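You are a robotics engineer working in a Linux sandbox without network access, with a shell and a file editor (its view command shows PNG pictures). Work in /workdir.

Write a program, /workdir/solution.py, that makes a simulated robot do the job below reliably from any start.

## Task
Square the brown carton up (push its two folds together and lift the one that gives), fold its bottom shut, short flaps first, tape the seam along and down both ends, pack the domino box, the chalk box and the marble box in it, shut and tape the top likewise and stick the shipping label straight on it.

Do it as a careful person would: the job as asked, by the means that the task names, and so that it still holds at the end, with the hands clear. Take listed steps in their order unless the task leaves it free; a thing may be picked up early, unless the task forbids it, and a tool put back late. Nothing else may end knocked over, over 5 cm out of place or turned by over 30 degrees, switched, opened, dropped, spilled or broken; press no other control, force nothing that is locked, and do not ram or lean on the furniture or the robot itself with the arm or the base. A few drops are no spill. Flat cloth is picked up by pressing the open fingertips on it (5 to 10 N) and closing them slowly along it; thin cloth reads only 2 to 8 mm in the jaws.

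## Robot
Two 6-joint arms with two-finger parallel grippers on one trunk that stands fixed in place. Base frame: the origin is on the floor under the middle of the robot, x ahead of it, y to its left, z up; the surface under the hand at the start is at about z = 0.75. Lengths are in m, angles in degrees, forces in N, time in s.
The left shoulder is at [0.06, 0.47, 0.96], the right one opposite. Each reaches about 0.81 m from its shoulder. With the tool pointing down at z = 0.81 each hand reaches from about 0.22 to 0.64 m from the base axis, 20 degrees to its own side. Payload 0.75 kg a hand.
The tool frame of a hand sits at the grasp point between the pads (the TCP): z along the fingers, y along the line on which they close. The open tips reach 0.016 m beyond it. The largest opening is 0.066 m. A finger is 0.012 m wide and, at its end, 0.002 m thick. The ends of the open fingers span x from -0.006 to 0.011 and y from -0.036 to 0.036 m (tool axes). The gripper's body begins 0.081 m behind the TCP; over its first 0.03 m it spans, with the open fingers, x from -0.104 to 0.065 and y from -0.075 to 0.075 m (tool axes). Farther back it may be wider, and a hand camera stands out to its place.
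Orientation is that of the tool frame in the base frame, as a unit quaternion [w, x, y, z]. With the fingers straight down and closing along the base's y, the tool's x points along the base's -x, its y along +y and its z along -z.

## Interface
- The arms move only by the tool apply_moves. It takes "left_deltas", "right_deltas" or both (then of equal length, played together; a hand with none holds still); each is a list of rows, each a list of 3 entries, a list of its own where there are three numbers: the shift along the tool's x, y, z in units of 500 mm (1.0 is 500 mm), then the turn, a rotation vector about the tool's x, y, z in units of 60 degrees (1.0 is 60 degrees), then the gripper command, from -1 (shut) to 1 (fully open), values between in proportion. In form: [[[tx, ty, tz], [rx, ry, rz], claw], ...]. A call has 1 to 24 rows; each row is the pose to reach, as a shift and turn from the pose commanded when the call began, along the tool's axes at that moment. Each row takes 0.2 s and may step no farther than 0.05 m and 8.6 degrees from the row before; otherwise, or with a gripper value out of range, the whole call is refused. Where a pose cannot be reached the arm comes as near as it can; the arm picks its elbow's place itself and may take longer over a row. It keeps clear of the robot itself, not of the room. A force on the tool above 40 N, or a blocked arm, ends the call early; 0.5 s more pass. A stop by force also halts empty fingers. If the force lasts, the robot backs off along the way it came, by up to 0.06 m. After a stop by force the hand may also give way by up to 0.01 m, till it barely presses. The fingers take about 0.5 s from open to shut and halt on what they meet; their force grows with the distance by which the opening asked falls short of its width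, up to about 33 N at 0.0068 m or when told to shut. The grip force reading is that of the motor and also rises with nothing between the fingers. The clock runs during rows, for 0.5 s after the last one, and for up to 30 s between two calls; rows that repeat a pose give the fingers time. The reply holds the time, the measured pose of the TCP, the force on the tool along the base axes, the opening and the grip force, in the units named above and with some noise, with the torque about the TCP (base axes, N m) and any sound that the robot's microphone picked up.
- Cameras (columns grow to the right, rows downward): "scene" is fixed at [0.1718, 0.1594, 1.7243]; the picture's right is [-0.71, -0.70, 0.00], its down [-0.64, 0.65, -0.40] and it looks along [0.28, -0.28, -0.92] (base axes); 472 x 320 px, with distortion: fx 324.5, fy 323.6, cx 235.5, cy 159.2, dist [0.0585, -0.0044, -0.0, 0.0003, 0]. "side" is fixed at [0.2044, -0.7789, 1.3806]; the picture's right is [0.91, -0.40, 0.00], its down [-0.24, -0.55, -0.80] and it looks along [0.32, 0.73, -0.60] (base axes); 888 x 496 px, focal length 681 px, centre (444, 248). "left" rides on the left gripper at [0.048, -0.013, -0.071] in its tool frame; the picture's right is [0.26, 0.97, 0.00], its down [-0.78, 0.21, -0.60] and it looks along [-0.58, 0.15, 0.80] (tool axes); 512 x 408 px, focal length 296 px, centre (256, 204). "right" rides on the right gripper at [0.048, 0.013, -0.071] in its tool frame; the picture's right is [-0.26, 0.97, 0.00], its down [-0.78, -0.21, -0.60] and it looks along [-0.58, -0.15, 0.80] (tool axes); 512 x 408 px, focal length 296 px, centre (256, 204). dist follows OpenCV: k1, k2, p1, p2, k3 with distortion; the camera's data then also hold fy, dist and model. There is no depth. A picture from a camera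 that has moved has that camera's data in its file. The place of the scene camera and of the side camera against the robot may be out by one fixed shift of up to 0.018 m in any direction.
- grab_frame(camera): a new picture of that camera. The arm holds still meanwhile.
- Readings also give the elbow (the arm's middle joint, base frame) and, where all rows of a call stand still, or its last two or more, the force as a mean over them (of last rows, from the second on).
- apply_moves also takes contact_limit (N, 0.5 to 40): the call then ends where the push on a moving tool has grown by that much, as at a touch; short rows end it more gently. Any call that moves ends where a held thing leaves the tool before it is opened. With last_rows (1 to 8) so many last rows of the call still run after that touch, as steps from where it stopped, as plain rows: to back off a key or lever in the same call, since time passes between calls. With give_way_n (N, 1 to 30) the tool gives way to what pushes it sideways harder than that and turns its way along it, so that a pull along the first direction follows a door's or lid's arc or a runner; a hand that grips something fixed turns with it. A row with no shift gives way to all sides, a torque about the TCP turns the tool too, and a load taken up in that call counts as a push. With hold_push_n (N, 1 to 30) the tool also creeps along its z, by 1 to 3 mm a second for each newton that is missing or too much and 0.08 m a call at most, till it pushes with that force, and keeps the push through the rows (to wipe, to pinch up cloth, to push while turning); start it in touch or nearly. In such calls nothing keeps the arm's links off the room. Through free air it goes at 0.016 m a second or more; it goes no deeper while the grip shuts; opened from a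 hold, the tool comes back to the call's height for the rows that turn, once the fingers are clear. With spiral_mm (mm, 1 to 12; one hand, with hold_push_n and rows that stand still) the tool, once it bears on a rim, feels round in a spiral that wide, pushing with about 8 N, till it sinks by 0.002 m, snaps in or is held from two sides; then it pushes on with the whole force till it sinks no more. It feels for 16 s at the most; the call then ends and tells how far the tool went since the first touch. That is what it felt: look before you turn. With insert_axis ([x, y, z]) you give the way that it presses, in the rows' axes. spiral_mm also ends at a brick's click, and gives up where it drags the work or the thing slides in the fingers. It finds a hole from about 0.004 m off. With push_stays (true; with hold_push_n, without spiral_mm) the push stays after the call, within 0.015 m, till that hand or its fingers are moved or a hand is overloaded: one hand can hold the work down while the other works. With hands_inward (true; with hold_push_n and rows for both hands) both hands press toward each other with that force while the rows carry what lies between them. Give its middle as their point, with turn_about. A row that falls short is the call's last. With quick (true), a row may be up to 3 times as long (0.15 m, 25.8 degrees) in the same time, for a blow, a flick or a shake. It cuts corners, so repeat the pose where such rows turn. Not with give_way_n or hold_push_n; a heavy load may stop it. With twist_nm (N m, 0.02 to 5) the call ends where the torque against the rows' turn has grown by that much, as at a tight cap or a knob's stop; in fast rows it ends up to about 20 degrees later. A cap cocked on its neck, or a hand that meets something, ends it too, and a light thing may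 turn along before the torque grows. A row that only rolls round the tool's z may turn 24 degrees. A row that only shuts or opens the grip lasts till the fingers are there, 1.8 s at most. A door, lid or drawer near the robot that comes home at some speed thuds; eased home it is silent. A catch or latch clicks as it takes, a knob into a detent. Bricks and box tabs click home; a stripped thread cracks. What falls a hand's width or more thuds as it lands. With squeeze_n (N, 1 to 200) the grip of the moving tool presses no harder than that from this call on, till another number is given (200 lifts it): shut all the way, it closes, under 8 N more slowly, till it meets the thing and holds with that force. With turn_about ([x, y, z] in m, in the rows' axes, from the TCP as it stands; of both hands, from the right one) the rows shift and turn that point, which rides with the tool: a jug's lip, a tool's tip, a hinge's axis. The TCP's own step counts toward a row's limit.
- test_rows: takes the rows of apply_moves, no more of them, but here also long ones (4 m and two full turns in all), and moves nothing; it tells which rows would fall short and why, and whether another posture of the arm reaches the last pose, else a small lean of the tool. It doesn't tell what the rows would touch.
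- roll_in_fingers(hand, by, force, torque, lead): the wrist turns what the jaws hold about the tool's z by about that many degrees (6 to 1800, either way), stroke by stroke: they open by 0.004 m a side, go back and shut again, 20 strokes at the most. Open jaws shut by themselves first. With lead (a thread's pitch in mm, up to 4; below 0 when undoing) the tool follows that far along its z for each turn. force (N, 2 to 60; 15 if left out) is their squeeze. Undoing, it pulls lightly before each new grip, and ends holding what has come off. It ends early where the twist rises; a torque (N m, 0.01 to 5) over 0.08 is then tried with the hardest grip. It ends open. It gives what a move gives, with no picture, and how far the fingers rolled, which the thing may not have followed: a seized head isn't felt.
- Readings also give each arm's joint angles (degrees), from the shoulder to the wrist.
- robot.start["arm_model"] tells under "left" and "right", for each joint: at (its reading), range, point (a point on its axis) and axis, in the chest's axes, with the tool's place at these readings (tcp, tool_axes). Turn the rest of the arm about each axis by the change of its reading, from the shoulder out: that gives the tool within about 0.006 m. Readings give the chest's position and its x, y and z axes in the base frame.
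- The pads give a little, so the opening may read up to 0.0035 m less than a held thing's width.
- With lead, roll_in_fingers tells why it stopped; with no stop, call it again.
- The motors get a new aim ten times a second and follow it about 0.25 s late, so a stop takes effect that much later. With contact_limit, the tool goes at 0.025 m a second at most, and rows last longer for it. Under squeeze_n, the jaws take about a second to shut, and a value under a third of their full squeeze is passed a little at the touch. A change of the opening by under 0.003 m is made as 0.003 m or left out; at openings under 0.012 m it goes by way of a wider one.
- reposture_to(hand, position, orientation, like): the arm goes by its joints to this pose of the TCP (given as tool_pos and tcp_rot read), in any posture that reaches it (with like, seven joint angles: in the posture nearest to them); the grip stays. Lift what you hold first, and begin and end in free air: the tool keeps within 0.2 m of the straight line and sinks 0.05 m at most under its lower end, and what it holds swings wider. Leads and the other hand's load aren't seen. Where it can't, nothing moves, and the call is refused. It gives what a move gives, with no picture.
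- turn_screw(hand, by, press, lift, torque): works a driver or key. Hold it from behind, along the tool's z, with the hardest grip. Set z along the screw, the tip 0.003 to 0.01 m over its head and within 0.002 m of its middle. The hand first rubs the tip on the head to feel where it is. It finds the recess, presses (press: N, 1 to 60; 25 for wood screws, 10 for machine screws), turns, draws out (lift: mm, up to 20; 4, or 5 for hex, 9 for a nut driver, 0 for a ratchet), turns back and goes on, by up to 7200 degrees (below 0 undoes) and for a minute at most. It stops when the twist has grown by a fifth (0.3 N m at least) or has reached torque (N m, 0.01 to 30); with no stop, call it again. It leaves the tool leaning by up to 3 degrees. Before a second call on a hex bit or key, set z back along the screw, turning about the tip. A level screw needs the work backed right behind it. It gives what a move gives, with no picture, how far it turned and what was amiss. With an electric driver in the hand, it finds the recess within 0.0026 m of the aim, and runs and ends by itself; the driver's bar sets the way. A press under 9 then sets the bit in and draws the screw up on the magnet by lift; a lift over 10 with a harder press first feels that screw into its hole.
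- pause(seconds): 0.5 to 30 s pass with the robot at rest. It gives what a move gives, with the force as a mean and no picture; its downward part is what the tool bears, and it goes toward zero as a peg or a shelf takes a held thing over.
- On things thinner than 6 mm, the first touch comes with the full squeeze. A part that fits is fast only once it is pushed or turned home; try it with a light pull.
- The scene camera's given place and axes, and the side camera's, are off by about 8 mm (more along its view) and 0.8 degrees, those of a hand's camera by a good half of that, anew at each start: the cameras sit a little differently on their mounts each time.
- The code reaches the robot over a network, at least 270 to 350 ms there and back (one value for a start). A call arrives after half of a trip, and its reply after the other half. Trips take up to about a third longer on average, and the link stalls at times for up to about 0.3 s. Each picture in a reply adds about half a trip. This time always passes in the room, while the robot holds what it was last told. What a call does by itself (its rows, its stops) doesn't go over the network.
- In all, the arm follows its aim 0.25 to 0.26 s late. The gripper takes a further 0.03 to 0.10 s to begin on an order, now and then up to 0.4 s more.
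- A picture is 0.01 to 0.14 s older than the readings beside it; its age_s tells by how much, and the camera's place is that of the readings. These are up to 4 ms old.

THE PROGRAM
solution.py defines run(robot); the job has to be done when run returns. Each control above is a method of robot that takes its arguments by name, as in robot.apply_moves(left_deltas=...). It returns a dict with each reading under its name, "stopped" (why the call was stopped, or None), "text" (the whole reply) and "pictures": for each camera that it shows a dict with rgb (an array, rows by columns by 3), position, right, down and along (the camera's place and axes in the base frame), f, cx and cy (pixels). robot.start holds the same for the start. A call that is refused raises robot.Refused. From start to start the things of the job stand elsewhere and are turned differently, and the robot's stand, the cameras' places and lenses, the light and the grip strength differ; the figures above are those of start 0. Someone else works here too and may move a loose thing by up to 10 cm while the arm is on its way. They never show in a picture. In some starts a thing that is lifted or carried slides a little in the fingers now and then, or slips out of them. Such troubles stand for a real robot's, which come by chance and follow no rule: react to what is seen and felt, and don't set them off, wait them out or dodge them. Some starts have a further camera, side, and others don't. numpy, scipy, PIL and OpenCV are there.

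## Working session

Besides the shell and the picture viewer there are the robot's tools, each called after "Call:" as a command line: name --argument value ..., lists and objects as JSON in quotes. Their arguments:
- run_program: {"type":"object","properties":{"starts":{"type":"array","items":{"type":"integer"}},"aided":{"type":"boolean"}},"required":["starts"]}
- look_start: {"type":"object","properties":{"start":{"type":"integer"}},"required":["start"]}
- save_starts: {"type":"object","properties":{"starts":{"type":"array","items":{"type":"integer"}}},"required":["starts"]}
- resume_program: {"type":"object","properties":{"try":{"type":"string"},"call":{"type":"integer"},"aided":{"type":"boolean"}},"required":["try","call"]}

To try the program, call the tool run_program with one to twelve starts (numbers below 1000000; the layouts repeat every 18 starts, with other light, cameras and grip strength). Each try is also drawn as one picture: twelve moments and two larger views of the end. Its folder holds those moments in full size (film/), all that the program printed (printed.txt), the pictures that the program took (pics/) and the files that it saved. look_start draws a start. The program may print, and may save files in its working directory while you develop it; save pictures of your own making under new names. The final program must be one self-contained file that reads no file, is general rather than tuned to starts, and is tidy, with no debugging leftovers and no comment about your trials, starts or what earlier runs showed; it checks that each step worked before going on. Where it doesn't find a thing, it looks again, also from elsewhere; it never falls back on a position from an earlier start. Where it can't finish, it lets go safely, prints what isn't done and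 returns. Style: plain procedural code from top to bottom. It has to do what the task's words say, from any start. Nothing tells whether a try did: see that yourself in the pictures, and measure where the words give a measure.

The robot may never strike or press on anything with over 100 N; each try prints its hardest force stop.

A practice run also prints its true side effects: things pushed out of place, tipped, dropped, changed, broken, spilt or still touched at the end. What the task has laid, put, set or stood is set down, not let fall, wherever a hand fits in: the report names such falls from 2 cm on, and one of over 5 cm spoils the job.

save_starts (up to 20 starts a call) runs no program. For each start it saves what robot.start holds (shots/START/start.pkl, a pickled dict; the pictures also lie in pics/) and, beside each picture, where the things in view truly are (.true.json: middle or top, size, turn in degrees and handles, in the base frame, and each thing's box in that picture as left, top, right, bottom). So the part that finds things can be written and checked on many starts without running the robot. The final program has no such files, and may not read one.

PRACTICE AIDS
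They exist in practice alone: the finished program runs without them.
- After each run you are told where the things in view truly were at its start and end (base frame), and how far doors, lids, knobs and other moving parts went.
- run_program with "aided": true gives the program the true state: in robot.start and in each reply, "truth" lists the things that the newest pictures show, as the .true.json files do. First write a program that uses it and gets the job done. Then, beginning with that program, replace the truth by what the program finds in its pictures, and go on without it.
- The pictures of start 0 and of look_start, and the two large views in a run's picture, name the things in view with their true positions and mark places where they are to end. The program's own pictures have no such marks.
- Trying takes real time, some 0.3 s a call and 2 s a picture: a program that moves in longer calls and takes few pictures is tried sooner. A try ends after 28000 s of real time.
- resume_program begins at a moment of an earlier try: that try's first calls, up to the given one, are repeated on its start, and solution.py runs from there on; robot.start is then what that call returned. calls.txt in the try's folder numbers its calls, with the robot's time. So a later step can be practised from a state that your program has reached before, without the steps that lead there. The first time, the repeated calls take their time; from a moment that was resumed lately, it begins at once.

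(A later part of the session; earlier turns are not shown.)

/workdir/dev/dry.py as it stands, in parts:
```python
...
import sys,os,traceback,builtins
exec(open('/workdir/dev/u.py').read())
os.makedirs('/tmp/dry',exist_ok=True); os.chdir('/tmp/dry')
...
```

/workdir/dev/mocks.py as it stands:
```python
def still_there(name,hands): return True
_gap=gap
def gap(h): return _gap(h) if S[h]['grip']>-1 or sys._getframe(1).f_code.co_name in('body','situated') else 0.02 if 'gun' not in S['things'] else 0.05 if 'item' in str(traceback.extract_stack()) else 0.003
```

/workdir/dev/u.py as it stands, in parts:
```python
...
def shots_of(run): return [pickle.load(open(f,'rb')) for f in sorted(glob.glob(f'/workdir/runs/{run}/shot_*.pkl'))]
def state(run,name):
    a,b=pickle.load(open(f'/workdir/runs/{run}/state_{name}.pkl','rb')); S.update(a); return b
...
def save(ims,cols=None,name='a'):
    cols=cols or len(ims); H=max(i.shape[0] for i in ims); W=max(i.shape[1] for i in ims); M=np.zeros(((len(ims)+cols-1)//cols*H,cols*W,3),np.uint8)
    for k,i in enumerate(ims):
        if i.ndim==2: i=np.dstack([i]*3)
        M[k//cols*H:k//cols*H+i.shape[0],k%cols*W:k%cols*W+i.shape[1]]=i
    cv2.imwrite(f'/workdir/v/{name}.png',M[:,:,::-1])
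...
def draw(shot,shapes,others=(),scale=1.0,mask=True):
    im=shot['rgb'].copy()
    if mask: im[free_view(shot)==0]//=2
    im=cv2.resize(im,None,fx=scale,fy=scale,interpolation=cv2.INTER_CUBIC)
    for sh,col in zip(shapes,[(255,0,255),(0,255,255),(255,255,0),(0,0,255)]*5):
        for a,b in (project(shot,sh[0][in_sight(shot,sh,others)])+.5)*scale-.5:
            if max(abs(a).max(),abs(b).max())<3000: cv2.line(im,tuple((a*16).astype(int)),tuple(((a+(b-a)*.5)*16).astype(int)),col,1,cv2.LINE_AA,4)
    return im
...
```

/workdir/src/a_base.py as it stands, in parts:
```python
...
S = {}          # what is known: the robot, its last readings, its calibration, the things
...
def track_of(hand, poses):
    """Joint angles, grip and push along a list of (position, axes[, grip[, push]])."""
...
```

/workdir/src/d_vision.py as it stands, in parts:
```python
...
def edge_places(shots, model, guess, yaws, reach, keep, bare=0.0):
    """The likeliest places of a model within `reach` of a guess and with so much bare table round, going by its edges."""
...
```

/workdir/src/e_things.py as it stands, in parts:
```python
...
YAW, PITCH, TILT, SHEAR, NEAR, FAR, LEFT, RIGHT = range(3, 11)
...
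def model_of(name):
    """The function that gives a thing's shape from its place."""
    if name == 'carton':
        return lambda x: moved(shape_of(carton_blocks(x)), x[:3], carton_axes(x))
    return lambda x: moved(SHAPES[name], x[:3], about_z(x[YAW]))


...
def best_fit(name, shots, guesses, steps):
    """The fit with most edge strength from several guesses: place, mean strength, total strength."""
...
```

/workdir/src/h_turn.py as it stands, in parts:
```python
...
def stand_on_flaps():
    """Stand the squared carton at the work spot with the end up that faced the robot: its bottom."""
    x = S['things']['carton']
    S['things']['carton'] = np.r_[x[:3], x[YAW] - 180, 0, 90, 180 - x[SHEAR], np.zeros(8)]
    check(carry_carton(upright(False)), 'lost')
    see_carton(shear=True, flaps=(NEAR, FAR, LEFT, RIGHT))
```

Call:
run_program --starts '[0,1,2]' --aided true

```text
start 0: the program crashed; ended at 231 s after 98 calls; force stops 0; side effects: none; picture: runs/063_start0/film.png
truly, at the start (base frame, m): brown carton middle [0.44, -0.107, 0.752], turned -120.0 degrees; domino box middle [0.322, 0.154, 0.773], turned -97.0 degrees; brown carton inside top [0.402, -0.085, 0.828], turned -120.0 degrees; chalk box middle [0.41, 0.123, 0.77], turned -90.0 degrees; marble box middle [0.423, 0.232, 0.778], turned -86.0 degrees; shipping label middle [0.537, 0.139, 0.831], turned -94.0 degrees; black packing board middle [0.439, 0.181, 0.753], turned -94.0 degrees; brown carton front bottom flap middle [0.363, -0.063, 0.752], turned to 0.0 degrees (shut 90.0, open 0.0); label feeder middle [0.563, 0.137, 0.793], turned -94.0 degrees; brown carton left bottom flap middle [0.384, -0.035, 0.758], turned to 0.0 degrees (shut 90.0, open 0.0);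 brown carton back bottom flap middle [0.289, -0.193, 0.761], turned to 0.0 degrees (shut 90.0, open 0.0); brown carton left wall middle [0.458, -0.077, 0.758], turned to 2.0 degrees (shut 90.0, open 0.0); brown carton back wall middle [0.366, -0.237, 0.761], turned to 178.0 degrees (shut 90.0, open 0.0); brown carton right bottom flap middle [0.275, -0.226, 0.754], turned to -0.0 degrees (shut 90.0, open 0.0); brown carton right wall middle [0.348, -0.268, 0.754], turned to 2.0 degrees (shut 90.0, open 0.0); brown carton left top flap middle [0.531, -0.119, 0.758], turned to 0.0 degrees (shut 90.0, open 0.0)
truly, at the end (base frame, m): brown carton middle [0.444, 0.01, 0.798], turned -92.0 degrees; domino box middle [0.322, 0.154, 0.773], turned -97.0 degrees; brown carton inside top [0.398, -0.021, 0.868], turned -92.0 degrees; chalk box middle [0.41, 0.123, 0.77], turned -90.0 degrees; marble box middle [0.423, 0.232, 0.778], turned -86.0 degrees; shipping label middle [0.537, 0.139, 0.831], turned -94.0 degrees; brown carton back bottom flap middle [0.349, -0.131, 0.846], turned to 0.0 degrees (shut 90.0, open 0.0); brown carton left bottom flap middle [0.36, 0.041, 0.87], turned to 0.1 degrees (shut 90.0, open 0.0); brown carton back wall middle [0.438, -0.135, 0.846], turned to 137.8 degrees (shut 90.0, open 0.0); brown carton left wall middle [0.445, 0.037, 0.87], turned to 42.2 degrees (shut 90.0, open 0.0); brown carton front bottom flap middle [0.355, 0.013, 0.798], turned to 0.4 degrees (shut 90.0, open 0.0); brown carton right bottom flap middle [0.352, -0.159, 0.774], turned to 0.3 degrees (shut 90.0, open 0.0); brown carton left top flap middle [0.53, 0.034, 0.87], turned to 0.1 degrees (shut 90.0, open 0.0); brown carton back top flap middle [0.527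, -0.139, 0.846], turned to 0.0 degrees (shut 90.0, open 0.0); red tape gun middle [0.413, -0.526, 0.785], turned 10.0 degrees; brown carton right wall middle [0.437, -0.163, 0.774], turned to 42.2 degrees (shut 90.0, open 0.0)
truly, parts that move: brown carton front bottom flap turns from 90 (shut) to 0 (open) degrees: 0 at the start, -0.6 to 0.4 on the way, 0.4 at the end; brown carton left bottom flap turns from 90 (shut) to 0 (open) degrees: 0 at the start, 0 to 0.1 on the way, 0.1 at the end; brown carton back bottom flap turns from 90 (shut) to 0 (open) degrees: 0 at the start, 0 to 0 on the way, 0 at the end; brown carton left wall turns from 90 (shut) to 0 (open) degrees: 2 at the start, 2 to 103.2 on the way, 42.2 at the end; brown carton back wall turns from 90 (shut) to 0 (open) degrees: 178 at the start, 76.8 to 178 on the way, 137.8 at the end; brown carton right bottom flap turns from 90 (shut) to 0 (open) degrees: -0 at the start, -0 to 0.3 on the way, 0.3 at the end; brown carton right wall turns from 90 (shut) to 0 (open) degrees: 2 at the start, 2 to 103.2 on the way, 42.2 at the end; brown carton left top flap turns from 90 (shut) to 0 (open) degrees: 0 at the start, 0 to 0.1 on the way, 0.1 at the end
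Traceback (most recent call last):
  File "solution.py", line 1646, in run
    stages()
    ~~~~~~^^
  File "solution.py", line 1635, in stages
    square_up(); rep('square')
    ~~~~~~~~~^^
  File "solution.py", line 1250, in square_up
    see_carton(shear=True, guesses=[lying(foot_of(x), x[YAW], angle) for angle in (2, 20, 40, 60, 76, 104)])
    ~~~~~~~~~~^^^^^^^^^^^^^^^^^^^^^^^^^^^^^^^^^^^^^^^^^^^^^^^^^^^^^^^^^^^^^^^^^^^^^^^^^^^^^^^^^^^^^^^^^^^^^^
  File "solution.py", line 1092, in see_carton
    raise Failed('the carton was not seen where it should be')
<run_path>.Failed: the carton was not seen where it should be

start 1: the program crashed; ended at 158 s after 77 calls; force stops 2, the hardest at 40 N; side effects: none; picture: runs/063_start1/film.png
truly, at the start (base frame, m): domino box middle [0.273, 0.247, 0.773], turned -98.0 degrees; brown carton inside top [0.317, -0.008, 0.828], turned -90.0 degrees; chalk box middle [0.361, 0.214, 0.77], turned -91.0 degrees; marble box middle [0.375, 0.323, 0.778], turned -87.0 degrees; shipping label middle [0.487, 0.228, 0.831], turned -95.0 degrees; brown carton left wall middle [0.362, 0.027, 0.758], turned to 2.0 degrees (shut 90.0, open 0.0); brown carton front bottom flap middle [0.273, -0.009, 0.752], turned to 0.0 degrees (shut 90.0, open 0.0); brown carton left bottom flap middle [0.277, 0.027, 0.758], turned to 0.0 degrees (shut 90.0, open 0.0); brown carton back wall middle [0.363, -0.158, 0.761], turned to 178.0 degrees (shut 90.0, open 0.0); brown carton front top flap middle [0.451, -0.008, 0.752], turned to 0.0 degrees (shut 90.0, open 0.0); brown carton left top flap middle [0.447, 0.028, 0.758], turned to 0.0 degrees (shut 90.0, open 0.0); brown carton back bottom flap middle [0.274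, -0.158, 0.761], turned to 0.0 degrees (shut 90.0, open 0.0); brown carton back top flap middle [0.452, -0.157, 0.761], turned to 0.0 degrees (shut 90.0, open 0.0); black packing board middle [0.391, 0.272, 0.753], turned -95.0 degrees; brown carton right wall middle [0.363, -0.193, 0.754], turned to 2.0 degrees (shut 90.0, open 0.0); brown carton right bottom flap middle [0.278, -0.194, 0.754], turned to -0.0 degrees (shut 90.0, open 0.0)
truly, at the end (base frame, m): brown carton middle [0.41, 0.029, 0.752], turned -89.0 degrees; domino box middle [0.273, 0.247, 0.773], turned -98.0 degrees; brown carton inside top [0.365, 0.028, 0.829], turned -89.0 degrees; chalk box middle [0.361, 0.214, 0.77], turned -91.0 degrees; marble box middle [0.375, 0.324, 0.778], turned -87.0 degrees; shipping label middle [0.488, 0.229, 0.831], turned -95.0 degrees; brown carton back bottom flap middle [0.324, -0.085, 0.855], turned to 0.0 degrees (shut 90.0, open 0.0); brown carton back wall middle [0.413, -0.083, 0.855], turned to 138.4 degrees (shut 90.0, open 0.0); brown carton left bottom flap middle [0.324, 0.083, 0.805], turned to 0.0 degrees (shut 90.0, open 0.0); brown carton right bottom flap middle [0.329, -0.14, 0.802], turned to -0.0 degrees (shut 90.0, open 0.0); brown carton back top flap middle [0.501, -0.08, 0.855], turned to 0.0 degrees (shut 90.0, open 0.0); red tape gun middle [0.358, -0.389, 0.785], turned 10.0 degrees; brown carton left wall middle [0.409, 0.085, 0.805], turned to 41.6 degrees (shut 90.0, open 0.0); brown carton right wall middle [0.414, -0.138, 0.802], turned to 41.6 degrees (shut 90.0, open 0.0); brown carton right top flap middle [0.499, -0.136, 0.802], turned to -0.0 degrees (shut 90.0, open 0.0); brown carton front bottom flap middle [0.321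, 0.027, 0.752], turned to 0.1 degrees (shut 90.0, open 0.0)
truly, parts that move: brown carton left wall turns from 90 (shut) to 0 (open) degrees: 2 at the start, 2 to 98.3 on the way, 41.6 at the end; brown carton front bottom flap turns from 90 (shut) to 0 (open) degrees: 0 at the start, 0 to 0.1 on the way, 0.1 at the end; brown carton left bottom flap turns from 90 (shut) to 0 (open) degrees: 0 at the start, 0 to 0 on the way, 0 at the end; brown carton back wall turns from 90 (shut) to 0 (open) degrees: 178 at the start, 81.7 to 178 on the way, 138.4 at the end; brown carton front top flap turns from 90 (shut) to 0 (open) degrees: 0 at the start, 0 to 0.7 on the way, 0.2 at the end; brown carton left top flap turns from 90 (shut) to 0 (open) degrees: 0 at the start, 0 to 0 on the way, -0 at the end; brown carton back bottom flap turns from 90 (shut) to 0 (open) degrees: 0 at the start, 0 to 0 on the way, 0 at the end; brown carton back top flap turns from 90 (shut) to 0 (open) degrees: 0 at the start, 0 to 0 on the way, 0 at the end
Traceback (most recent call last):
  File "solution.py", line 1646, in run
    stages()
    ~~~~~~^^
  File "solution.py", line 1635, in stages
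    square_up(); rep('square')
    ~~~~~~~~~^^
  File "solution.py", line 1250, in square_up
    see_carton(shear=True, guesses=[lying(foot_of(x), x[YAW], angle) for angle in (2, 20, 40, 60, 76, 104)])
    ~~~~~~~~~~^^^^^^^^^^^^^^^^^^^^^^^^^^^^^^^^^^^^^^^^^^^^^^^^^^^^^^^^^^^^^^^^^^^^^^^^^^^^^^^^^^^^^^^^^^^^^^
  File "solution.py", line 1092, in see_carton
    raise Failed('the carton was not seen where it should be')
<run_path>.Failed: the carton was not seen where it should be

start 2: the program crashed; ended at 265 s after 114 calls; force stops 0; side effects: none; picture: runs/063_start2/film.png
truly, at the start (base frame, m): brown carton middle [0.44, -0.13, 0.752], turned -105.0 degrees; domino box middle [0.317, 0.127, 0.773], turned -94.0 degrees; brown carton inside top [0.397, -0.118, 0.828], turned -105.0 degrees; chalk box middle [0.407, 0.101, 0.77], turned -87.0 degrees; marble box middle [0.414, 0.21, 0.778], turned -83.0 degrees; shipping label middle [0.532, 0.123, 0.831], turned -91.0 degrees; brown carton front bottom flap middle [0.354, -0.106, 0.752], turned to 0.0 degrees (shut 90.0, open 0.0); brown carton left bottom flap middle [0.367, -0.073, 0.758], turned to 0.0 degrees (shut 90.0, open 0.0); brown carton back bottom flap middle [0.314, -0.251, 0.761], turned to 0.0 degrees (shut 90.0, open 0.0); brown carton left wall middle [0.449, -0.096, 0.758], turned to 2.0 degrees (shut 90.0, open 0.0); black packing board middle [0.433, 0.16, 0.753], turned -91.0 degrees; brown carton back wall middle [0.4, -0.274, 0.761], turned to 178.0 degrees (shut 90.0, open 0.0); brown carton left top flap middle [0.531, -0.118, 0.758], turned to 0.0 degrees (shut 90.0, open 0.0); brown carton front top flap middle [0.525, -0.153, 0.752], turned to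 0.0 degrees (shut 90.0, open 0.0); label feeder middle [0.558, 0.123, 0.793], turned -91.0 degrees; brown carton back top flap middle [0.486, -0.298, 0.761], turned to 0.0 degrees (shut 90.0, open 0.0)
truly, at the end (base frame, m): brown carton middle [0.397, -0.233, 0.876], turned -12.0 degrees; domino box middle [0.317, 0.127, 0.773], turned -94.0 degrees; brown carton inside top [0.414, -0.158, 0.921], turned -12.0 degrees; chalk box middle [0.407, 0.101, 0.77], turned -87.0 degrees; marble box middle [0.414, 0.21, 0.778], turned -83.0 degrees; shipping label middle [0.532, 0.123, 0.831], turned -91.0 degrees; brown carton back bottom flap middle [0.442, -0.085, 0.965], turned to -1.0 degrees (shut 90.0, open 0.0); brown carton left bottom flap middle [0.311, -0.135, 0.961], turned to -0.0 degrees (shut 90.0, open 0.0); brown carton front bottom flap middle [0.397, -0.233, 0.965], turned to 0.1 degrees (shut 90.0, open 0.0); brown carton back wall middle [0.442, -0.086, 0.876], turned to 94.8 degrees (shut 90.0, open 0.0); brown carton left wall middle [0.311, -0.135, 0.876], turned to 85.2 degrees (shut 90.0, open 0.0); brown carton right bottom flap middle [0.529, -0.184, 0.961], turned to 0.1 degrees (shut 90.0, open 0.0); brown carton right wall middle [0.529, -0.183, 0.876], turned to 85.2 degrees (shut 90.0, open 0.0); brown carton back top flap middle [0.442, -0.086, 0.788], turned to 0.5 degrees (shut 90.0, open 0.0); brown carton left top flap middle [0.311, -0.135, 0.792], turned to -0.0 degrees (shut 90.0, open 0.0); brown carton front top flap middle [0.398, -0.232, 0.788], turned to 1.2 degrees (shut 90.0, open 0.0)
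truly, parts that move: brown carton front bottom flap turns from 90 (shut) to 0 (open) degrees: 0 at the start, 0 to 0.2 on the way, 0.1 at the end; brown carton left bottom flap turns from 90 (shut) to 0 (open) degrees: 0 at the start, 0 to 0 on the way, -0 at the end; brown carton back bottom flap turns from 90 (shut) to 0 (open) degrees: 0 at the start, -2.6 to 0 on the way, -1 at the end; brown carton left wall turns from 90 (shut) to 0 (open) degrees: 2 at the start, 2 to 135 on the way, 85.2 at the end; brown carton back wall turns from 90 (shut) to 0 (open) degrees: 178 at the start, 45 to 178 on the way, 94.8 at the end; brown carton left top flap turns from 90 (shut) to 0 (open) degrees: 0 at the start, 0 to 0 on the way, -0 at the end; brown carton front top flap turns from 90 (shut) to 0 (open) degrees: 0 at the start, 0 to 1.2 on the way, 1.2 at the end; brown carton back top flap turns from 90 (shut) to 0 (open) degrees: 0 at the start, 0 to 0.5 on the way, 0.5 at the end
square 65 [ 421. -207.  833.] [90.  0. 90. 91.  0.  0.  0.  0.] C[ 414 -206  829] y89.5 up[ 0  0 90] th92 
Traceback (most recent call last):
  File "solution.py", line 1646, in run
    stages()
    ~~~~~~^^
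  File "solution.py", line 1636, in stages
    stand_on_flaps(); rep('stand')
    ~~~~~~~~~~~~~~^^
  File "solution.py", line 1328, in stand_on_flaps
    check(carry_carton(upright(False)), 'lost')
    ~~~~~^^^^^^^^^^^^^^^^^^^^^^^^^^^^^^^^^^^^^^
  File "solution.py", line 20, in check
    raise Failed(complaint)
<run_path>.Failed: lost
```

```bash
cd /workdir; for k in 0 1; do echo == $k; grep -v survey runs/063_start$k/trace.txt | cut -c1-260 | sed 's/stages>//; s/square_up>//' | head -40; done
```

```text
== 0
1 t=1 begin>sync  | C[ 403 -172  756] y60.2 up[ 0  0 90] th2 
2 t=2 begin>sync  | C[ 403 -172  756] y60.2 up[ 0  0 90] th2 
39 t=88 open_carton>travel>swing_joints L [467   5 836] e[-3  4  0] F[-7  6  1] g0.0 | C[ 403 -172  756] y60.2 up[ 0  0 90] th2 
40 t=93 open_carton>travel>swing_joints R [ 276 -339  843] e[ 1 -1  1] F[-1  0  2] g29.9 | C[ 403 -172  756] y60.2 up[ 0  0 90] th2 
41 t=94 open_carton>still_there>still_picture  | C[ 403 -172  756] y60.2 up[ 0  0 90] th2 
43 t=96 open_carton>still_there>still_picture  | C[ 403 -172  756] y60.2 up[ 0  0 90] th2 
45 t=99 open_carton>move L [468   4 774] e[-3  1 -4] F[-1  1  2] g0.0 R [ 277 -335  785] e[3 0 2] F[0 0 3] g29.9 | C[ 403 -172  756] y60.2 up[ 0  0 90] th2 
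46 t=101 open_carton>move L [470   4 764] e[-1  1 -2] F[-12  12  12] g0.0 R [ 275 -335  772] e[1 1 0] F[ 0 -1  3] g29.9 | C[ 403 -172  756] y60.2 up[ 0  0 90] th2 
47 t=103 open_carton>move L [471   5 764] e[ 1  3 -2] F[-5  6  2] g0.0 R [ 281 -326  774] e[1 0 2] F[-6 -7  3] g29.9 | C[ 408 -167  756] y59.8 up[ 0  0 90] th2 
48 t=104 open_carton>move L [475   6 764] e[ 4  4 -2] F[10  3  1] g0.0 R [ 281 -324  773] e[2 2 2] F[ -9 -13   9] g30.3 | C[ 410 -165  756] y59.3 up[ 0  0 90] th2 
49 t=106 open_carton>move L [473   8 764] e[ 3  5 -2] F[ 8 14 -4] g0.0 R [ 282 -323  783] e[ 2  2 -1] F[ -8 -15  -6] g29.9 | C[ 410 -164  761] y59.5 up[-1  0 89] th2 
50 t=108 open_carton>move L [476   9 765] e[ 5  6 -1] F[ 9 17 -3] g0.0 R [ 283 -322  785] e[ 3  3 -2] F[-12 -18  -6] g29.9 | C[ 411 -163  762] y59.4 up[-2  0 88] th2 
51 t=110 open_carton>move L [482  14 766] e[12 11  0] F[16 14 -5] g0.0 R [ 290 -316  807] e[7 5 0] F[-10 -19  -4] g29.9 | C[ 418 -158  774] y59.3 up[-5  0 85] th2 
52 t=114 open_carton>move L [483  14 767] e[12 12 -1] F[15  9 -7] g0.0 R [ 292 -310  835] e[ 3  1 -2] F[ -8 -15  -4] g30.3 | C[ 418 -155  788] y59.0 up[-6  0 84] th9 
53 t=116 open_carton>move L [474   9 765] e[ 4  7 -1] F[4 5 0] g0.0 R [ 285 -323  774] e[5 3 2] F[-1 -3  3] g29.9 | C[ 411 -163  756] y60.1 up[ 0  0 90] th2 
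54 t=118 open_carton>move L [475   8 777] e[ 0 -1  6] F[ 7 -8 -3] g0.0 R [ 277 -331  776] e[2 2 0] F[ 4  4 -4] g29.9 | C[ 408 -166  757] y60.0 up[ 0  0 90] th2 
55 t=119 open_carton>move L [473   1 842] e[ 2 -2  6] F[ 0  1 -4] g0.0 R [ 275 -334  842] e[1 1 0] F[ 0  0 -4] g29.9 | C[ 408 -166  757] y60.0 up[ 0  0 90] th2 
56 t=121 see_carton>look>travel>swing_joints L [ 379  -49 1012] e[ 0 -1  5] F[ 0 -2 -2] g65.6 | C[ 408 -167  757] y60.0 up[ 0  0 90] th2 
57 t=122 see_carton>look>still_picture  | C[ 408 -167  757] y60.0 up[ 0  0 90] th2 
59 t=126 see_carton>look>travel>swing_joints R [ 387 -323 1006] e[ 0  2 -3] F[ 1  1 -3] g66.0 | C[ 408 -166  757] y60.0 up[ 0  0 90] th2 
60 t=127 see_carton>look>still_picture  | C[ 408 -166  757] y60.0 up[ 0  0 90] th2 
62 t=144 open_carton>travel>swing_joints L [480   5 833] e[ 1  0 -3] F[-9 11  0] g0.0 | C[ 408 -167  757] y60.0 up[ 0  0 90] th2 
63 t=147 open_carton>travel>swing_joints R [ 280 -327  845] e[2 2 3] F[ 2 -1  2] g29.9 | C[ 408 -166  757] y60.0 up[ 0  0 90] th2 
64 t=149 open_carton>still_there>still_picture  | C[ 408 -166  757] y60.0 up[ 0  0 90] th2 
66 t=150 open_carton>still_there>still_picture  | C[ 408 -166  757] y60.0 up[ 0  0 90] th2 
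68 t=153 open_carton>move L [478   9 776] e[ 0  3 -2] F[0 0 2] g0.0 R [ 282 -329  785] e[2 1 1] F[1 1 4] g29.9 | C[ 408 -166  757] y60.0 up[ 0  0 90] th2 
69 t=156 open_carton>move L [478   7 766] e[-1  2  0] F[-7  8 13] g0.0 R [ 282 -328  772] e[2 1 1] F[1 1 3] g29.9 | C[ 408 -166  757] y60.0 up[ 0  0 90] th2 
70 t=157 open_carton>move L [478   7 766] e[-1  2  0] F[-14  17  14] g0.0 R [ 285 -322  772] e[-1 -2  1] F[-6 -8  3] g29.9 | C[ 412 -162  757] y59.4 up[ 0  0 90] th2 
71 t=159 open_carton>move L [478   8 766] e[0 2 0] F[ 0 13 14] g0.0 R [ 285 -322  772] e[ 0 -2  1] F[-12 -17   4] g30.3 | C[ 413 -162  757] y59.4 up[ 0  0 90] th2 
72 t=161 open_carton>move L [478   8 766] e[0 3 0] F[ 7 11 14] g0.0 R [ 285 -322  781] e[ 0 -2 -3] F[-11 -20  -5] g30.3 | C[ 413 -162  761] y59.5 up[ 0  0 90] th6 
73 t=162 open_carton>move L [480   9 766] e[2 3 0] F[ 0 30 10] g0.0 R [ 286 -320  783] e[ 0 -1 -4] F[-18 -28  -5] g30.3 | C[ 414 -161  762] y59.4 up[ 0  0 90] th6 
74 t=164 open_carton>move L [481  10 766] e[3 4 0] F[ 6 22 13] g0.0 R [ 290 -317  806] e[ 2 -1 -2] F[-18 -28  -1] g30.3 | C[ 416 -159  773] y59.4 up[ 0  0 90] th15 
75 t=168 open_carton>move L [486  13 766] e[ 7  7 -2] F[11 11 -2] g0.0 R [ 301 -302  840] e[6 4 3] F[ -9 -14   1] g29.9 | C[ 423 -150  791] y59.3 up[ 0  0 90] th30 
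76 t=173 open_carton>sweep L [393 -76 783] e[-2 -8 12] F[1 0 1] g0.0 R [ 388 -310  910] e[-7  6 -8] F[-6 -5 -1] g29.9 | C[ 423 -185  840] y89.3 up[ 6 -1 84] th101 
77 t=174 open_carton>shift>move L [396 -54 791] e[1 1 0] F[ 6 -6 -5] g0.0 | C[ 424 -174  844] y88.8 up[ 8 -1 82] th95 
78 t=176 open_carton>shift>move L [397  14 960] e[ 2 -1 -1] F[ 5 -5 -3] g0.0 | C[ 420 -136  911] y71.6 up[ 35 -30  41] th73 
79 t=180 open_carton>overbend>sweep R [ 401 -213  874] e[ 6 -9  0] F[ -6 -18  10] g29.9 | C[439 -86 898] y-84.9 up[64  0 26] th103 
80 t=189 open_carton>overbend  | C[439 -84 898] y-84.5 up[64  0 26] th103 
81 t=193 open_carton>overbend>sweep R [ 396 -370  924] e[ 1 -1  2] F[7 2 0] g29.9 | C[ 437 -109  852] y-88.3 up[63  0 27] th63 
82 t=194 open_carton>overbend>shift>move R [ 394 -371  972] e[-1 -2 -1] F[ 1  0 -4] g29.9 | C[ 437 -109  852] y-88.3 up[63  0 27] th63 
== 1
1 t=1 begin>sync  | C[362 -83 756] y-89.6 up[ 0  0 90] th2 
2 t=2 begin>sync  | C[362 -83 756] y-89.6 up[ 0  0 90] th2 
39 t=74 open_carton>travel>swing_joints L [365 107 838] e[ 0 -1  1] F[-4  4  1] g0.0 | C[362 -83 756] y-89.6 up[ 0  0 90] th2 
40 t=77 open_carton>travel>swing_joints R [ 364 -284  842] e[0 1 1] F[-6 -4  1] g30.0 | C[362 -83 756] y-89.6 up[ 0  0 90] th2 
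41 t=79 open_carton>still_there>still_picture  | C[362 -83 756] y-89.6 up[ 0  0 90] th2 
43 t=80 open_carton>still_there>still_picture  | C[362 -83 756] y-89.6 up[ 0  0 90] th2 
45 t=83 open_carton>move L [364 109 781] e[ 1 -1  1] F[ 1 -1  2] g0.0 R [ 364 -282  785] e[2 2 2] F[1 0 3] g30.0 | C[362 -83 756] y-89.6 up[ 0  0 90] th2 
46 t=85 open_carton>move L [362 111 767] e[-1  1  0] F[-3  3 17] g0.0 R [ 363 -282  772] e[1 1 1] F[0 0 2] g30.0 | C[362 -83 756] y-89.6 up[ 0  0 90] th2 
47 t=87 open_carton>move L [364 112 767] e[1 2 0] F[-2  7 10] g0.0 R [ 363 -274  771] e[ 1 -2  0] F[-5 -9  3] g30.1 | C[364 -76 756] y-90.0 up[ 0  0 90] th2 
48 t=88 open_carton>move L [368 112 767] e[5 2 0] F[-6 20  7] g0.0 R [ 365 -274  771] e[ 2 -1  0] F[ -6 -18   4] g30.1 | C[365 -75 756] y-89.8 up[ 0  0 90] th2 
49 t=90 open_carton>move L [368 112 767] e[5 2 0] F[-2 19  4] g0.0 R [ 365 -273  782] e[ 2 -2 -2] F[  0 -17  -4] g30.1 | C[366 -75 761] y89.9 up[ 0  0 90] th6 
50 t=91 open_carton>move L [368 112 767] e[5 2 0] F[ 3 22 -1] g0.0 R [ 364 -273  784] e[ 2 -2 -2] F[ -1 -27  -4] g30.1 | C[366 -75 762] y89.9 up[ 0  0 90] th7 
51 t=94 open_carton>move L [368 113 767] e[6 2 0] F[ 2 20 -3] g0.0 R [ 368 -269  808] e[ 6 -2  1] F[ -3 -26   0] g30.2 | C[368 -73 774] y-89.9 up[ 0  0 90] th16 
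52 t=97 open_carton>move L [369 113 767] e[ 6  3 -2] F[ 5 15 -6] g0.0 R [ 369 -255  842] e[7 0 6] F[  0 -18   3] g30.0 | C[368 -65 792] y-89.9 up[ 0  0 90] th31 
53 t=102 open_carton>sweep L [418  -4 775] e[-2 -6  4] F[1 2 0] g0.0 R [ 415 -244  909] e[-5  4 -9] F[-7 -7  2] g30.0 | C[ 416 -119  836] y88.7 up[ 4  0 86] th98 
54 t=104 open_carton>shift>move L [420  13 793] e[0 0 2] F[ 6 -6 -4] g0.0 | C[ 413 -117  828] y89.8 up[ 0  0 90] th94 
55 t=106 open_carton>shift>move L [418  82 960] e[-2 -1 -1] F[ 0  0 -4] g0.0 | C[ 413 -115  828] y89.9 up[ 0  0 90] th93 
56 t=108 open_carton>overbend>sweep R [ 417 -158  910] e[ -3 -22  36] F[1 0 8] g30.7 | C[411  -2 822] y-88.8 up[ 0 -1 89] th65 
57 t=110 open_carton>overbend>sweep>sync  | C[411  -3 822] y-88.7 up[ 0 -1 89] th64 
58 t=118 open_carton>overbend  | C[411  -3 821] y-88.8 up[ 0  0 90] th64 
59 t=120 open_carton>overbend>sweep R [ 416 -156  910] e[ -4 145 -12] F[-6 -5  1] g30.2 | C[411  -1 822] y-88.7 up[ 0  0 90] th66 
60 t=121 open_carton>overbend>sweep>sync  | C[411  -1 822] y-88.7 up[ 0  0 90] th66 
61 t=122 open_carton>overbend>shift>move R [ 418 -156  960] e[ 1  0 -1] F[ 0 -1 -4] g30.0 | C[411 -26 803] y-88.7 up[ 0  0 90] th42 
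62 t=127 see_carton>look>travel>swing_joints L [ 402   14 1056] e[  0  -2 -14] F[ 0  0 -3] g65.7 | C[411 -26 803] y-88.7 up[ 0  0 90] th42 
63 t=128 see_carton>look>still_picture  | C[411 -26 803] y-88.7 up[ 0  0 90] th42 
65 t=132 see_carton>look>travel>swing_joints R [ 403 -264 1069] e[ 0  0 -1] F[7 1 2] g65.9 | C[411 -27 803] y-88.7 up[ 0  0 90] th42 
66 t=133 see_carton>look>still_picture  | C[411 -27 803] y-88.7 up[ 0  0 90] th42 
68 t=142 see_carton>look>travel>swing_joints L [ 318  -27 1102] e[ 28   3 -26] F[-4  6 -4] g65.7 | C[411 -27 803] y-88.7 up[ 0  0 90] th42 
69 t=144 see_carton>look>travel>swing_joints L [ 290  -31 1116] e[  0  -2 -12] F[-4  8 -4] g65.7 | C[411 -27 803] y-88.7 up[ 0  0 90] th42 
70 t=145 see_carton>look>still_picture  | C[411 -27 803] y-88.7 up[ 0  0 90] th42 
72 t=150 see_carton>look>travel>swing_joints R [ 404 -295 1118] e[ 1  1 -3] F[ 2  1 -4] g65.9 | C[411 -27 803] y-88.7 up[ 0  0 90] th42 
73 t=151 see_carton>look>still_picture  | C[411 -27 803] y-88.7 up[ 0  0 90] th42 
75 t=156 see_carton>look>travel>swing_joints L [ 289  -31 1117] e[ -1  -2 -11] F[ 1 -4 -1] g65.7 | C[411 -27 803] y-88.7 up[ 0  0 90] th42 
76 t=157 see_carton>look>still_picture  | C[411 -27 803] y-88.7 up[ 0  0 90] th42 
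```

```bash
cd /workdir && for r in 062_start1 062_start4 063_start2; do echo == $r; grep -E 'open_carton>(sweep|shift|overbend)' runs/$r/trace.txt | cut -c1-260 | sed 's/stages>//; s/square_up>//; s/open_carton>//'; done; echo; grep stand_on runs/063_start2/trace.txt | cut -c1-220 | sed 's/stages>//; s/stand_on_flaps>//'
```

```text
== 062_start1
54 t=104 sweep L [415  -2 775] e[ 0 -4  4] F[1 2 1] g0.0 R [ 413 -240  917] e[-2  6 -2] F[-4 -6  8] g30.0 | C[ 415 -118  836] y88.3 up[ 4  0 86] th97 
55 t=105 shift>move L [415  15 791] e[0 0 1] F[ 6 -4 -5] g0.0 | C[ 414 -117  828] y88.7 up[ 0  0 90] th93 
56 t=107 shift>move L [416  84 957] e[ 1  0 -4] F[ 0 -1 -5] g0.0 | C[ 414 -117  828] y88.7 up[ 0  0 90] th93 
57 t=111 overbend>sweep R [ 415 -135  876] e[0 0 1] F[ -8 -10  12] g30.2 | C[415 -63 806] y89.0 up[ 0  0 90] th135 
58 t=120 overbend  | C[416 -61 806] y89.1 up[ 0  0 90] th135 
59 t=123 overbend>sweep R [ 416 -299  925] e[1 0 1] F[ 8  4 -1] g30.0 | C[ 412 -116  829] y89.4 up[ 0  0 90] th92 
60 t=124 overbend>shift>move R [ 415 -301  973] e[ 0 -2 -1] F[ 0  1 -5] g30.0 | C[ 412 -116  829] y89.4 up[ 0  0 90] th92 
== 062_start4
54 t=113 sweep L [388 -82 776] e[-2 -3  1] F[2 0 0] g0.0 R [ 388 -321  922] e[-2  6 -1] F[-2 -4 10] g30.4 | C[ 403 -206  834] y89.4 up[ 3  0 87] th94 
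55 t=114 shift>move L [390 -67 798] e[ 0 -1  3] F[ 5 -8 -5] g0.0 | C[ 403 -206  829] y89.4 up[ 0  0 90] th92 
56 t=116 shift>move L [389   4 966] e[-1  0  1] F[ 7 -7 -2] g0.0 | C[ 403 -205  829] y89.4 up[ 0  0 90] th92 
57 t=120 overbend>sweep R [ 391 -216  881] e[1 0 1] F[-7 -8 13] g29.7 | C[ 405 -153  806] y89.4 up[ 0  0 90] th135 
58 t=128 overbend  | C[ 406 -151  806] y89.4 up[ 0  0 90] th135 
59 t=132 overbend>sweep R [ 391 -380  929] e[1 0 2] F[7 2 0] g30.1 | C[ 403 -204  829] y89.3 up[ 0  0 90] th92 
60 t=133 overbend>shift>move R [ 390 -381  978] e[ 0 -1  1] F[ 0  0 -4] g30.1 | C[ 403 -204  829] y89.3 up[ 0  0 90] th92 
== 063_start2
53 t=109 sweep L [395 -85 784] e[ 0 -4  8] F[ 3 -1  0] g0.0 R [ 393 -323  922] e[-2  7  0] F[-4 -4  9] g30.1 | C[ 414 -206  837] y89.6 up[ 5  0 85] th97 
54 t=111 shift>move L [396 -69 797] e[1 0 1] F[ 6 -8 -5] g0.0 | C[ 414 -205  829] y89.6 up[ 0  0 90] th92 
55 t=113 shift>move L [394   1 967] e[-1 -1  1] F[ 6 -7 -2] g0.0 | C[ 414 -205  829] y89.5 up[ 0  0 90] th93 
56 t=116 overbend>sweep R [ 397 -218  881] e[2 1 2] F[-7 -9 13] g30.2 | C[ 417 -151  806] y89.5 up[ 0  0 90] th135 
57 t=125 overbend  | C[ 417 -150  806] y89.4 up[ 0  0 90] th135 
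58 t=128 overbend>sweep R [ 395 -383  928] e[0 0 1] F[6 3 0] g30.1 | C[ 414 -206  829] y89.5 up[ 0  0 90] th92 
59 t=130 overbend>shift>move R [ 396 -384  975] e[ 1 -1 -1] F[ 0  0 -4] g30.1 | C[ 414 -206  829] y89.4 up[ 0  0 90] th92 

66 t=149 carry_carton>reach_for>make_room>park>travel>swing_joints L [ 325  326 1022] e[ 47 -42  16] F[ 5 -4  1] g65.5 | C[ 414 -207  828] y89.5 up[ 0  0 90] th92 
67 t=151 carry_carton>reach_for>make_room>park>travel>swing_joints L [ 278  368 1004] e[ 0  0 -2] F[ 6 -3  1] g65.5 | C[ 414 -207  828] y89.5 up[ 0  0 90] th92 
68 t=157 carry_carton>reach_for>travel>swing_joints R [ 224 -248  966] e[-35 -67  48] F[1 0 2] g40.0 | C[ 414 -207  829] y89.5 up[ 0  0 90] th92 
69 t=159 carry_carton>reach_for>travel>swing_joints R [ 258 -181  918] e[-1  0  1] F[ 0 -6  1] g40.0 | C[ 414 -207  829] y89.5 up[ 0  0 90] th92 
70 t=160 carry_carton>reach_for>still_there>still_picture  | C[ 414 -207  829] y89.5 up[ 0  0 90] th92 
72 t=165 carry_carton>reach_for>still_there>see_carton>look>travel>swing_joints L [ 356  -73 1074] e[-1  1 -2] F[-5  7 -2] g65.5 | C[ 414 -207  829] y89.5 up[ 0  0 90] th92 
73 t=167 carry_carton>reach_for>still_there>see_carton>look>still_picture  | C[ 414 -207  829] y89.5 up[ 0  0 90] th92 
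75 t=172 carry_carton>reach_for>still_there>see_carton>look>travel>swing_joints R [ 363 -313 1083] e[-2  1  1] F[ 0  0 -4] g66.1 | C[ 414 -207  829] y89.5 up[ 0  0 90] th92 
76 t=173 carry_carton>reach_for>still_there>see_carton>look>still_picture  | C[ 414 -207  829] y89.5 up[ 0  0 90] th92 
78 t=179 carry_carton>reach_for>make_room>park>travel>swing_joints L [ 279  367 1006] e[ 1 -2  0] F[ 4 -3  1] g65.5 | C[ 414 -207  829] y89.5 up[ 0  0 90] th92 
79 t=184 carry_carton>reach_for>travel>swing_joints R [ 258 -180  918] e[-1 -1 -1] F[1 0 2] g40.0 | C[ 414 -207  829] y89.5 up[ 0  0 90] th92 
80 t=186 carry_carton>reach_for>still_there>still_picture  | C[ 414 -207  829] y89.5 up[ 0  0 90] th92 
82 t=190 carry_carton>reach_for>still_there>see_carton>look>travel>swing_joints L [ 355  -74 1074] e[ 0  1 -2] F[-6  7 -2] g65.5 | C[ 414 -207  829] y89.5 up[ 0  0 90] th92 
83 t=192 carry_carton>reach_for>still_there>see_carton>look>still_picture  | C[ 414 -207  829] y89.5 up[ 0  0 90] th92 
85 t=197 carry_carton>reach_for>still_there>see_carton>look>travel>swing_joints R [ 362 -313 1082] e[-2  1  0] F[ 0  1 -4] g66.1 | C[ 414 -207  829] y89.5 up[ 0  0 90] th92 
86 t=198 carry_carton>reach_for>still_there>see_carton>look>still_picture  | C[ 414 -207  829] y89.5 up[ 0  0 90] th92 
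88 t=204 carry_carton>reach_for>make_room>park>travel>swing_joints L [ 280  367 1008] e[ 2 -2  2] F[ 4 -2  1] g65.5 | C[ 414 -207  829] y89.5 up[ 0  0 90] th92 
89 t=209 carry_carton>reach_for>travel>swing_joints R [ 257 -180  917] e[-2  0  0] F[0 0 2] g40.0 | C[ 414 -207  829] y89.5 up[ 0  0 90] th92 
90 t=211 carry_carton>reach_for>still_there>still_picture  | C[ 414 -207  829] y89.5 up[ 0  0 90] th92 
92 t=215 carry_carton>reach_for>still_there>see_carton>look>travel>swing_joints L [ 354  -73 1074] e[-2  2 -1] F[-4  7 -2] g65.5 | C[ 414 -207  829] y89.5 up[ 0  0 90] th92 
93 t=217 carry_carton>reach_for>still_there>see_carton>look>still_picture  | C[ 414 -207  829] y89.5 up[ 0  0 90] th92 
95 t=222 carry_carton>reach_for>still_there>see_carton>look>travel>swing_joints R [ 363 -314 1084] e[-1  0  3] F[ 1  1 -3] g66.1 | C[ 414 -207  829] y89.5 up[ 0  0 90] th92 
96 t=223 carry_carton>reach_for>still_there>see_carton>look>still_picture  | C[ 414 -207  829] y89.5 up[ 0  0 90] th92 
98 t=229 carry_carton>reach_for>make_room>park>travel>swing_joints L [ 279  367 1005] e[ 1 -1 -1] F[ 4 -3  1] g65.5 | C[ 414 -207  829] y89.5 up[ 0  0 90] th92 
99 t=234 carry_carton>reach_for>travel>swing_joints R [ 258 -178  917] e[0 1 0] F[ 0 -5  2] g40.0 | C[ 414 -207  829] y89.5 up[ 0  0 90] th92 
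100 t=235 carry_carton>reach_for>still_there>still_picture  | C[ 414 -207  829] y89.5 up[ 0  0 90] th92 
102 t=240 carry_carton>reach_for>still_there>see_carton>look>travel>swing_joints L [ 354  -72 1074] e[-1  2 -1] F[-5  8 -3] g65.5 | C[ 414 -207  829] y89.5 up[ 0  0 90] th92 
103 t=241 carry_carton>reach_for>still_there>see_carton>look>still_picture  | C[ 414 -207  829] y89.5 up[ 0  0 90] th92 
105 t=247 carry_carton>reach_for>still_there>see_carton>look>travel>swing_joints R [ 361 -314 1081] e[-2  0  0] F[ 1  0 -3] g66.1 | C[ 414 -207  829] y89.5 up[ 0  0 90] th92 
106 t=248 carry_carton>reach_for>still_there>see_carton>look>still_picture  | C[ 414 -207  829] y89.5 up[ 0  0 90] th92 
108 t=254 carry_carton>move R [ 259 -180  919] e[1 0 1] F[ 0 -6  1] g40.0 | C[ 414 -207  829] y89.5 up[ 0  0 90] th92 
109 t=255 carry_carton>move R [ 312 -204  907] e[ 0  1 -2] F[ 0  5 -5] g40.0 | C[ 414 -207  829] y89.5 up[ 0  0 90] th92 
110 t=257 carry_carton>set_grip R [ 313 -204  912] e[1 1 3] F[ 1  6 -3] g3.1 | C[ 414 -206  829] y89.5 up[ 0  0 90] th92 babo=-3
111 t=262 carry_carton R [ 422 -114 1069] e[  0 -26  82] F[-14 -28   7] g2.3 | C[ 388 -163  943] y-28.4 up[ -5 -79  10] th84 
112 t=264 carry_carton>set_grip R [ 423 -114 1068] e[ 1  0 -1] F[-11 -24   2] g29.0 | C[ 420 -159  876] y-12.3 up[  0 -90   0] th85 
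113 t=265 carry_carton>move R [ 399 -110 1102] e[  2  -2 -10] F[ -4 -17  -9] g38.2 | C[ 420 -159  876] y-12.3 up[  0 -90   0] th85 
```

View /workdir/runs/063_start0/film.png

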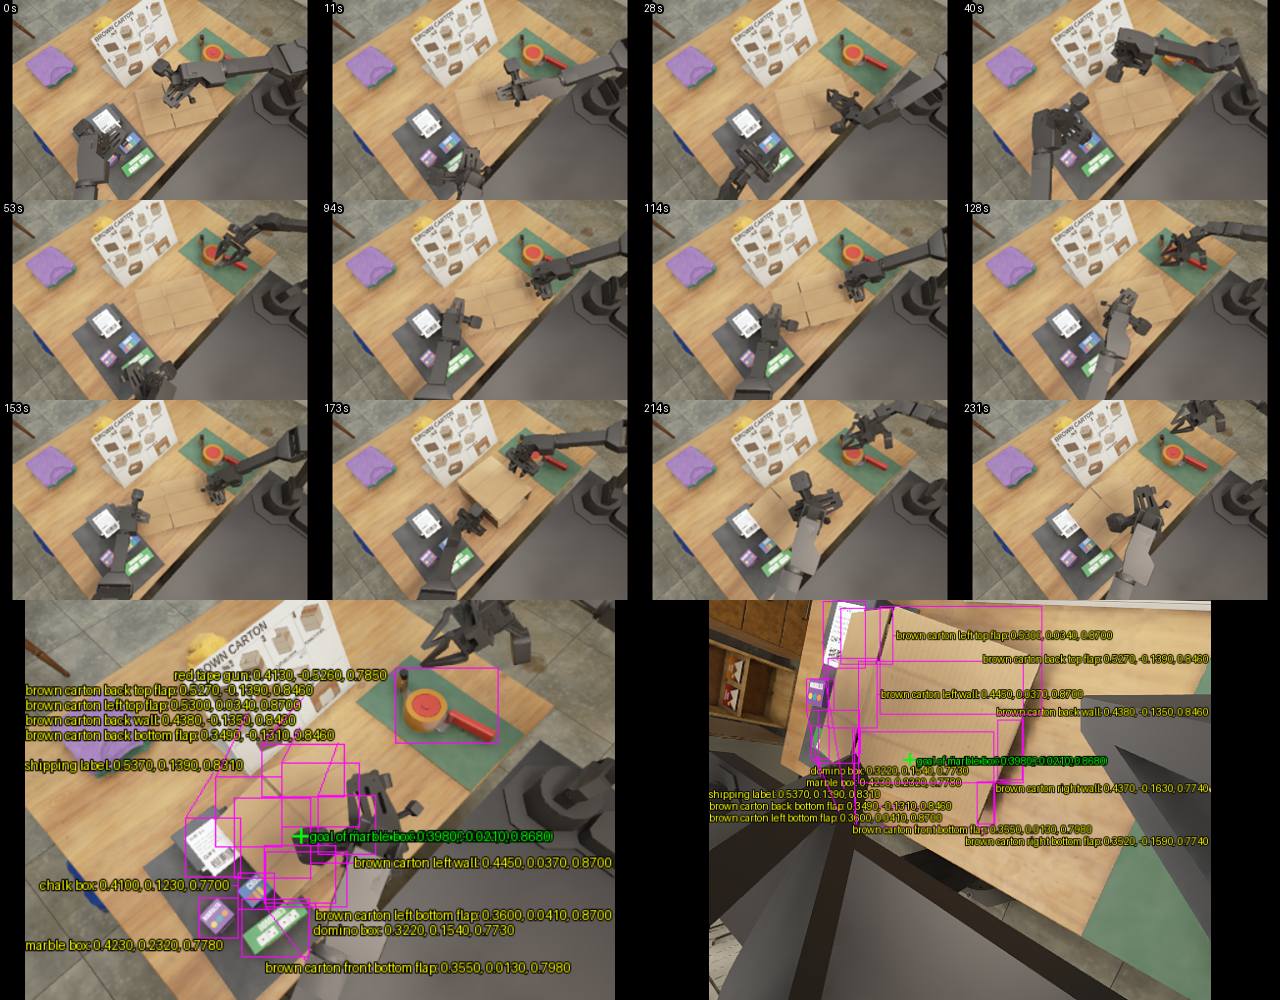

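```bash
cd /workdir && tail -5 runs/063_start2/calls.txt | cut -c1-250; cat > /tmp/t.py <<'E'
exec(open('/workdir/dev/u.py').read())
state('063_start2','square')
s=[s for s in shots_of('063_start2') if s['n']==71][0]
S['things']=s['things']; x=S['things']['carton']; print(x); model=model_of('carton')
places = [x] + edge_places([s], model, x, x[YAW] + np.arange(-12, 13, 6), 0.12, 3)
for p in places:
    f,st,tot=best_fit('carton',[s],[p],np.r_[0.001, 0.001, 0, 0.4, np.zeros(len(x) - 4)]); print(np.round(p[:4],3),np.round(f[:4],3),st,tot)
save([draw(s,[model(x)],scale=1.5)])
E
python /tmp/t.py
```

```text
109 255.3 s apply_moves
110 257.2 s apply_moves
111 262.1 s apply_moves
112 263.9 s apply_moves
113 265.2 s apply_moves
[  0.4211  -0.2074   0.8326 -89.905    0.      90.      88.9191   0.       0.       0.       0.       0.       0.       0.       0.    ]
[  0.421  -0.207   0.833 -89.905] [  0.42   -0.209   0.833 -89.185] 1.7771329473117858 199.82506035226027
[   0.541   -0.207    0.833 -101.905] [   0.573   -0.212    0.833 -108.687] 1.577491186091671 324.2617954295261
[  0.541  -0.159   0.833 -83.905] [  0.545  -0.157   0.833 -82.322] 1.201715745709108 240.0764352963796
[  0.485  -0.151   0.833 -83.905] [  0.487  -0.149   0.833 -82.565] 1.3977671921835615 272.01147834718057
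```

View /workdir/v/a.png

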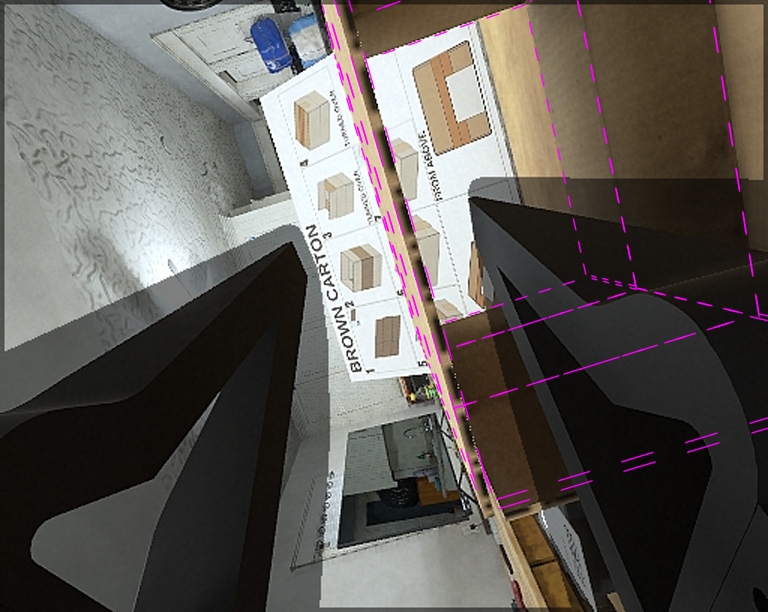

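```bash
cd /workdir && cat > dev/e46.py <<'E'
_follow=follow
def follow(**k):
    if len(k.get('right') or [])>20:
        tr=track_of('right',k['right']); print(np.array([np.round(t[0]) for t in tr[::2]]).astype(int))
    return _follow(**k)
def stages():
    stand_on_flaps()
E
python dev/dry.py e46.py 063_start2:square | cut -c1-170
```

```text
063_start2
[[  78   32  119  -78   96   62]
 [  78   28  119  -79   97   58]
 [  77   16  122  -81   90   38]
 [  75    6  120  -80   82   17]
 [  71    1  114  -74   74   -5]
 [  67    0  106  -65   70  -27]
 [  64    3   97  -53   69  -48]
 [  60    8   86  -43   71  -67]
 [  58   16   75  -34   76  -83]
 [  56   25   64  -27   83  -96]
 [  55   30   60  -24   85 -101]
 [  55   30   63  -25   82 -100]]
    ok, robot time 37 cpu 2
```

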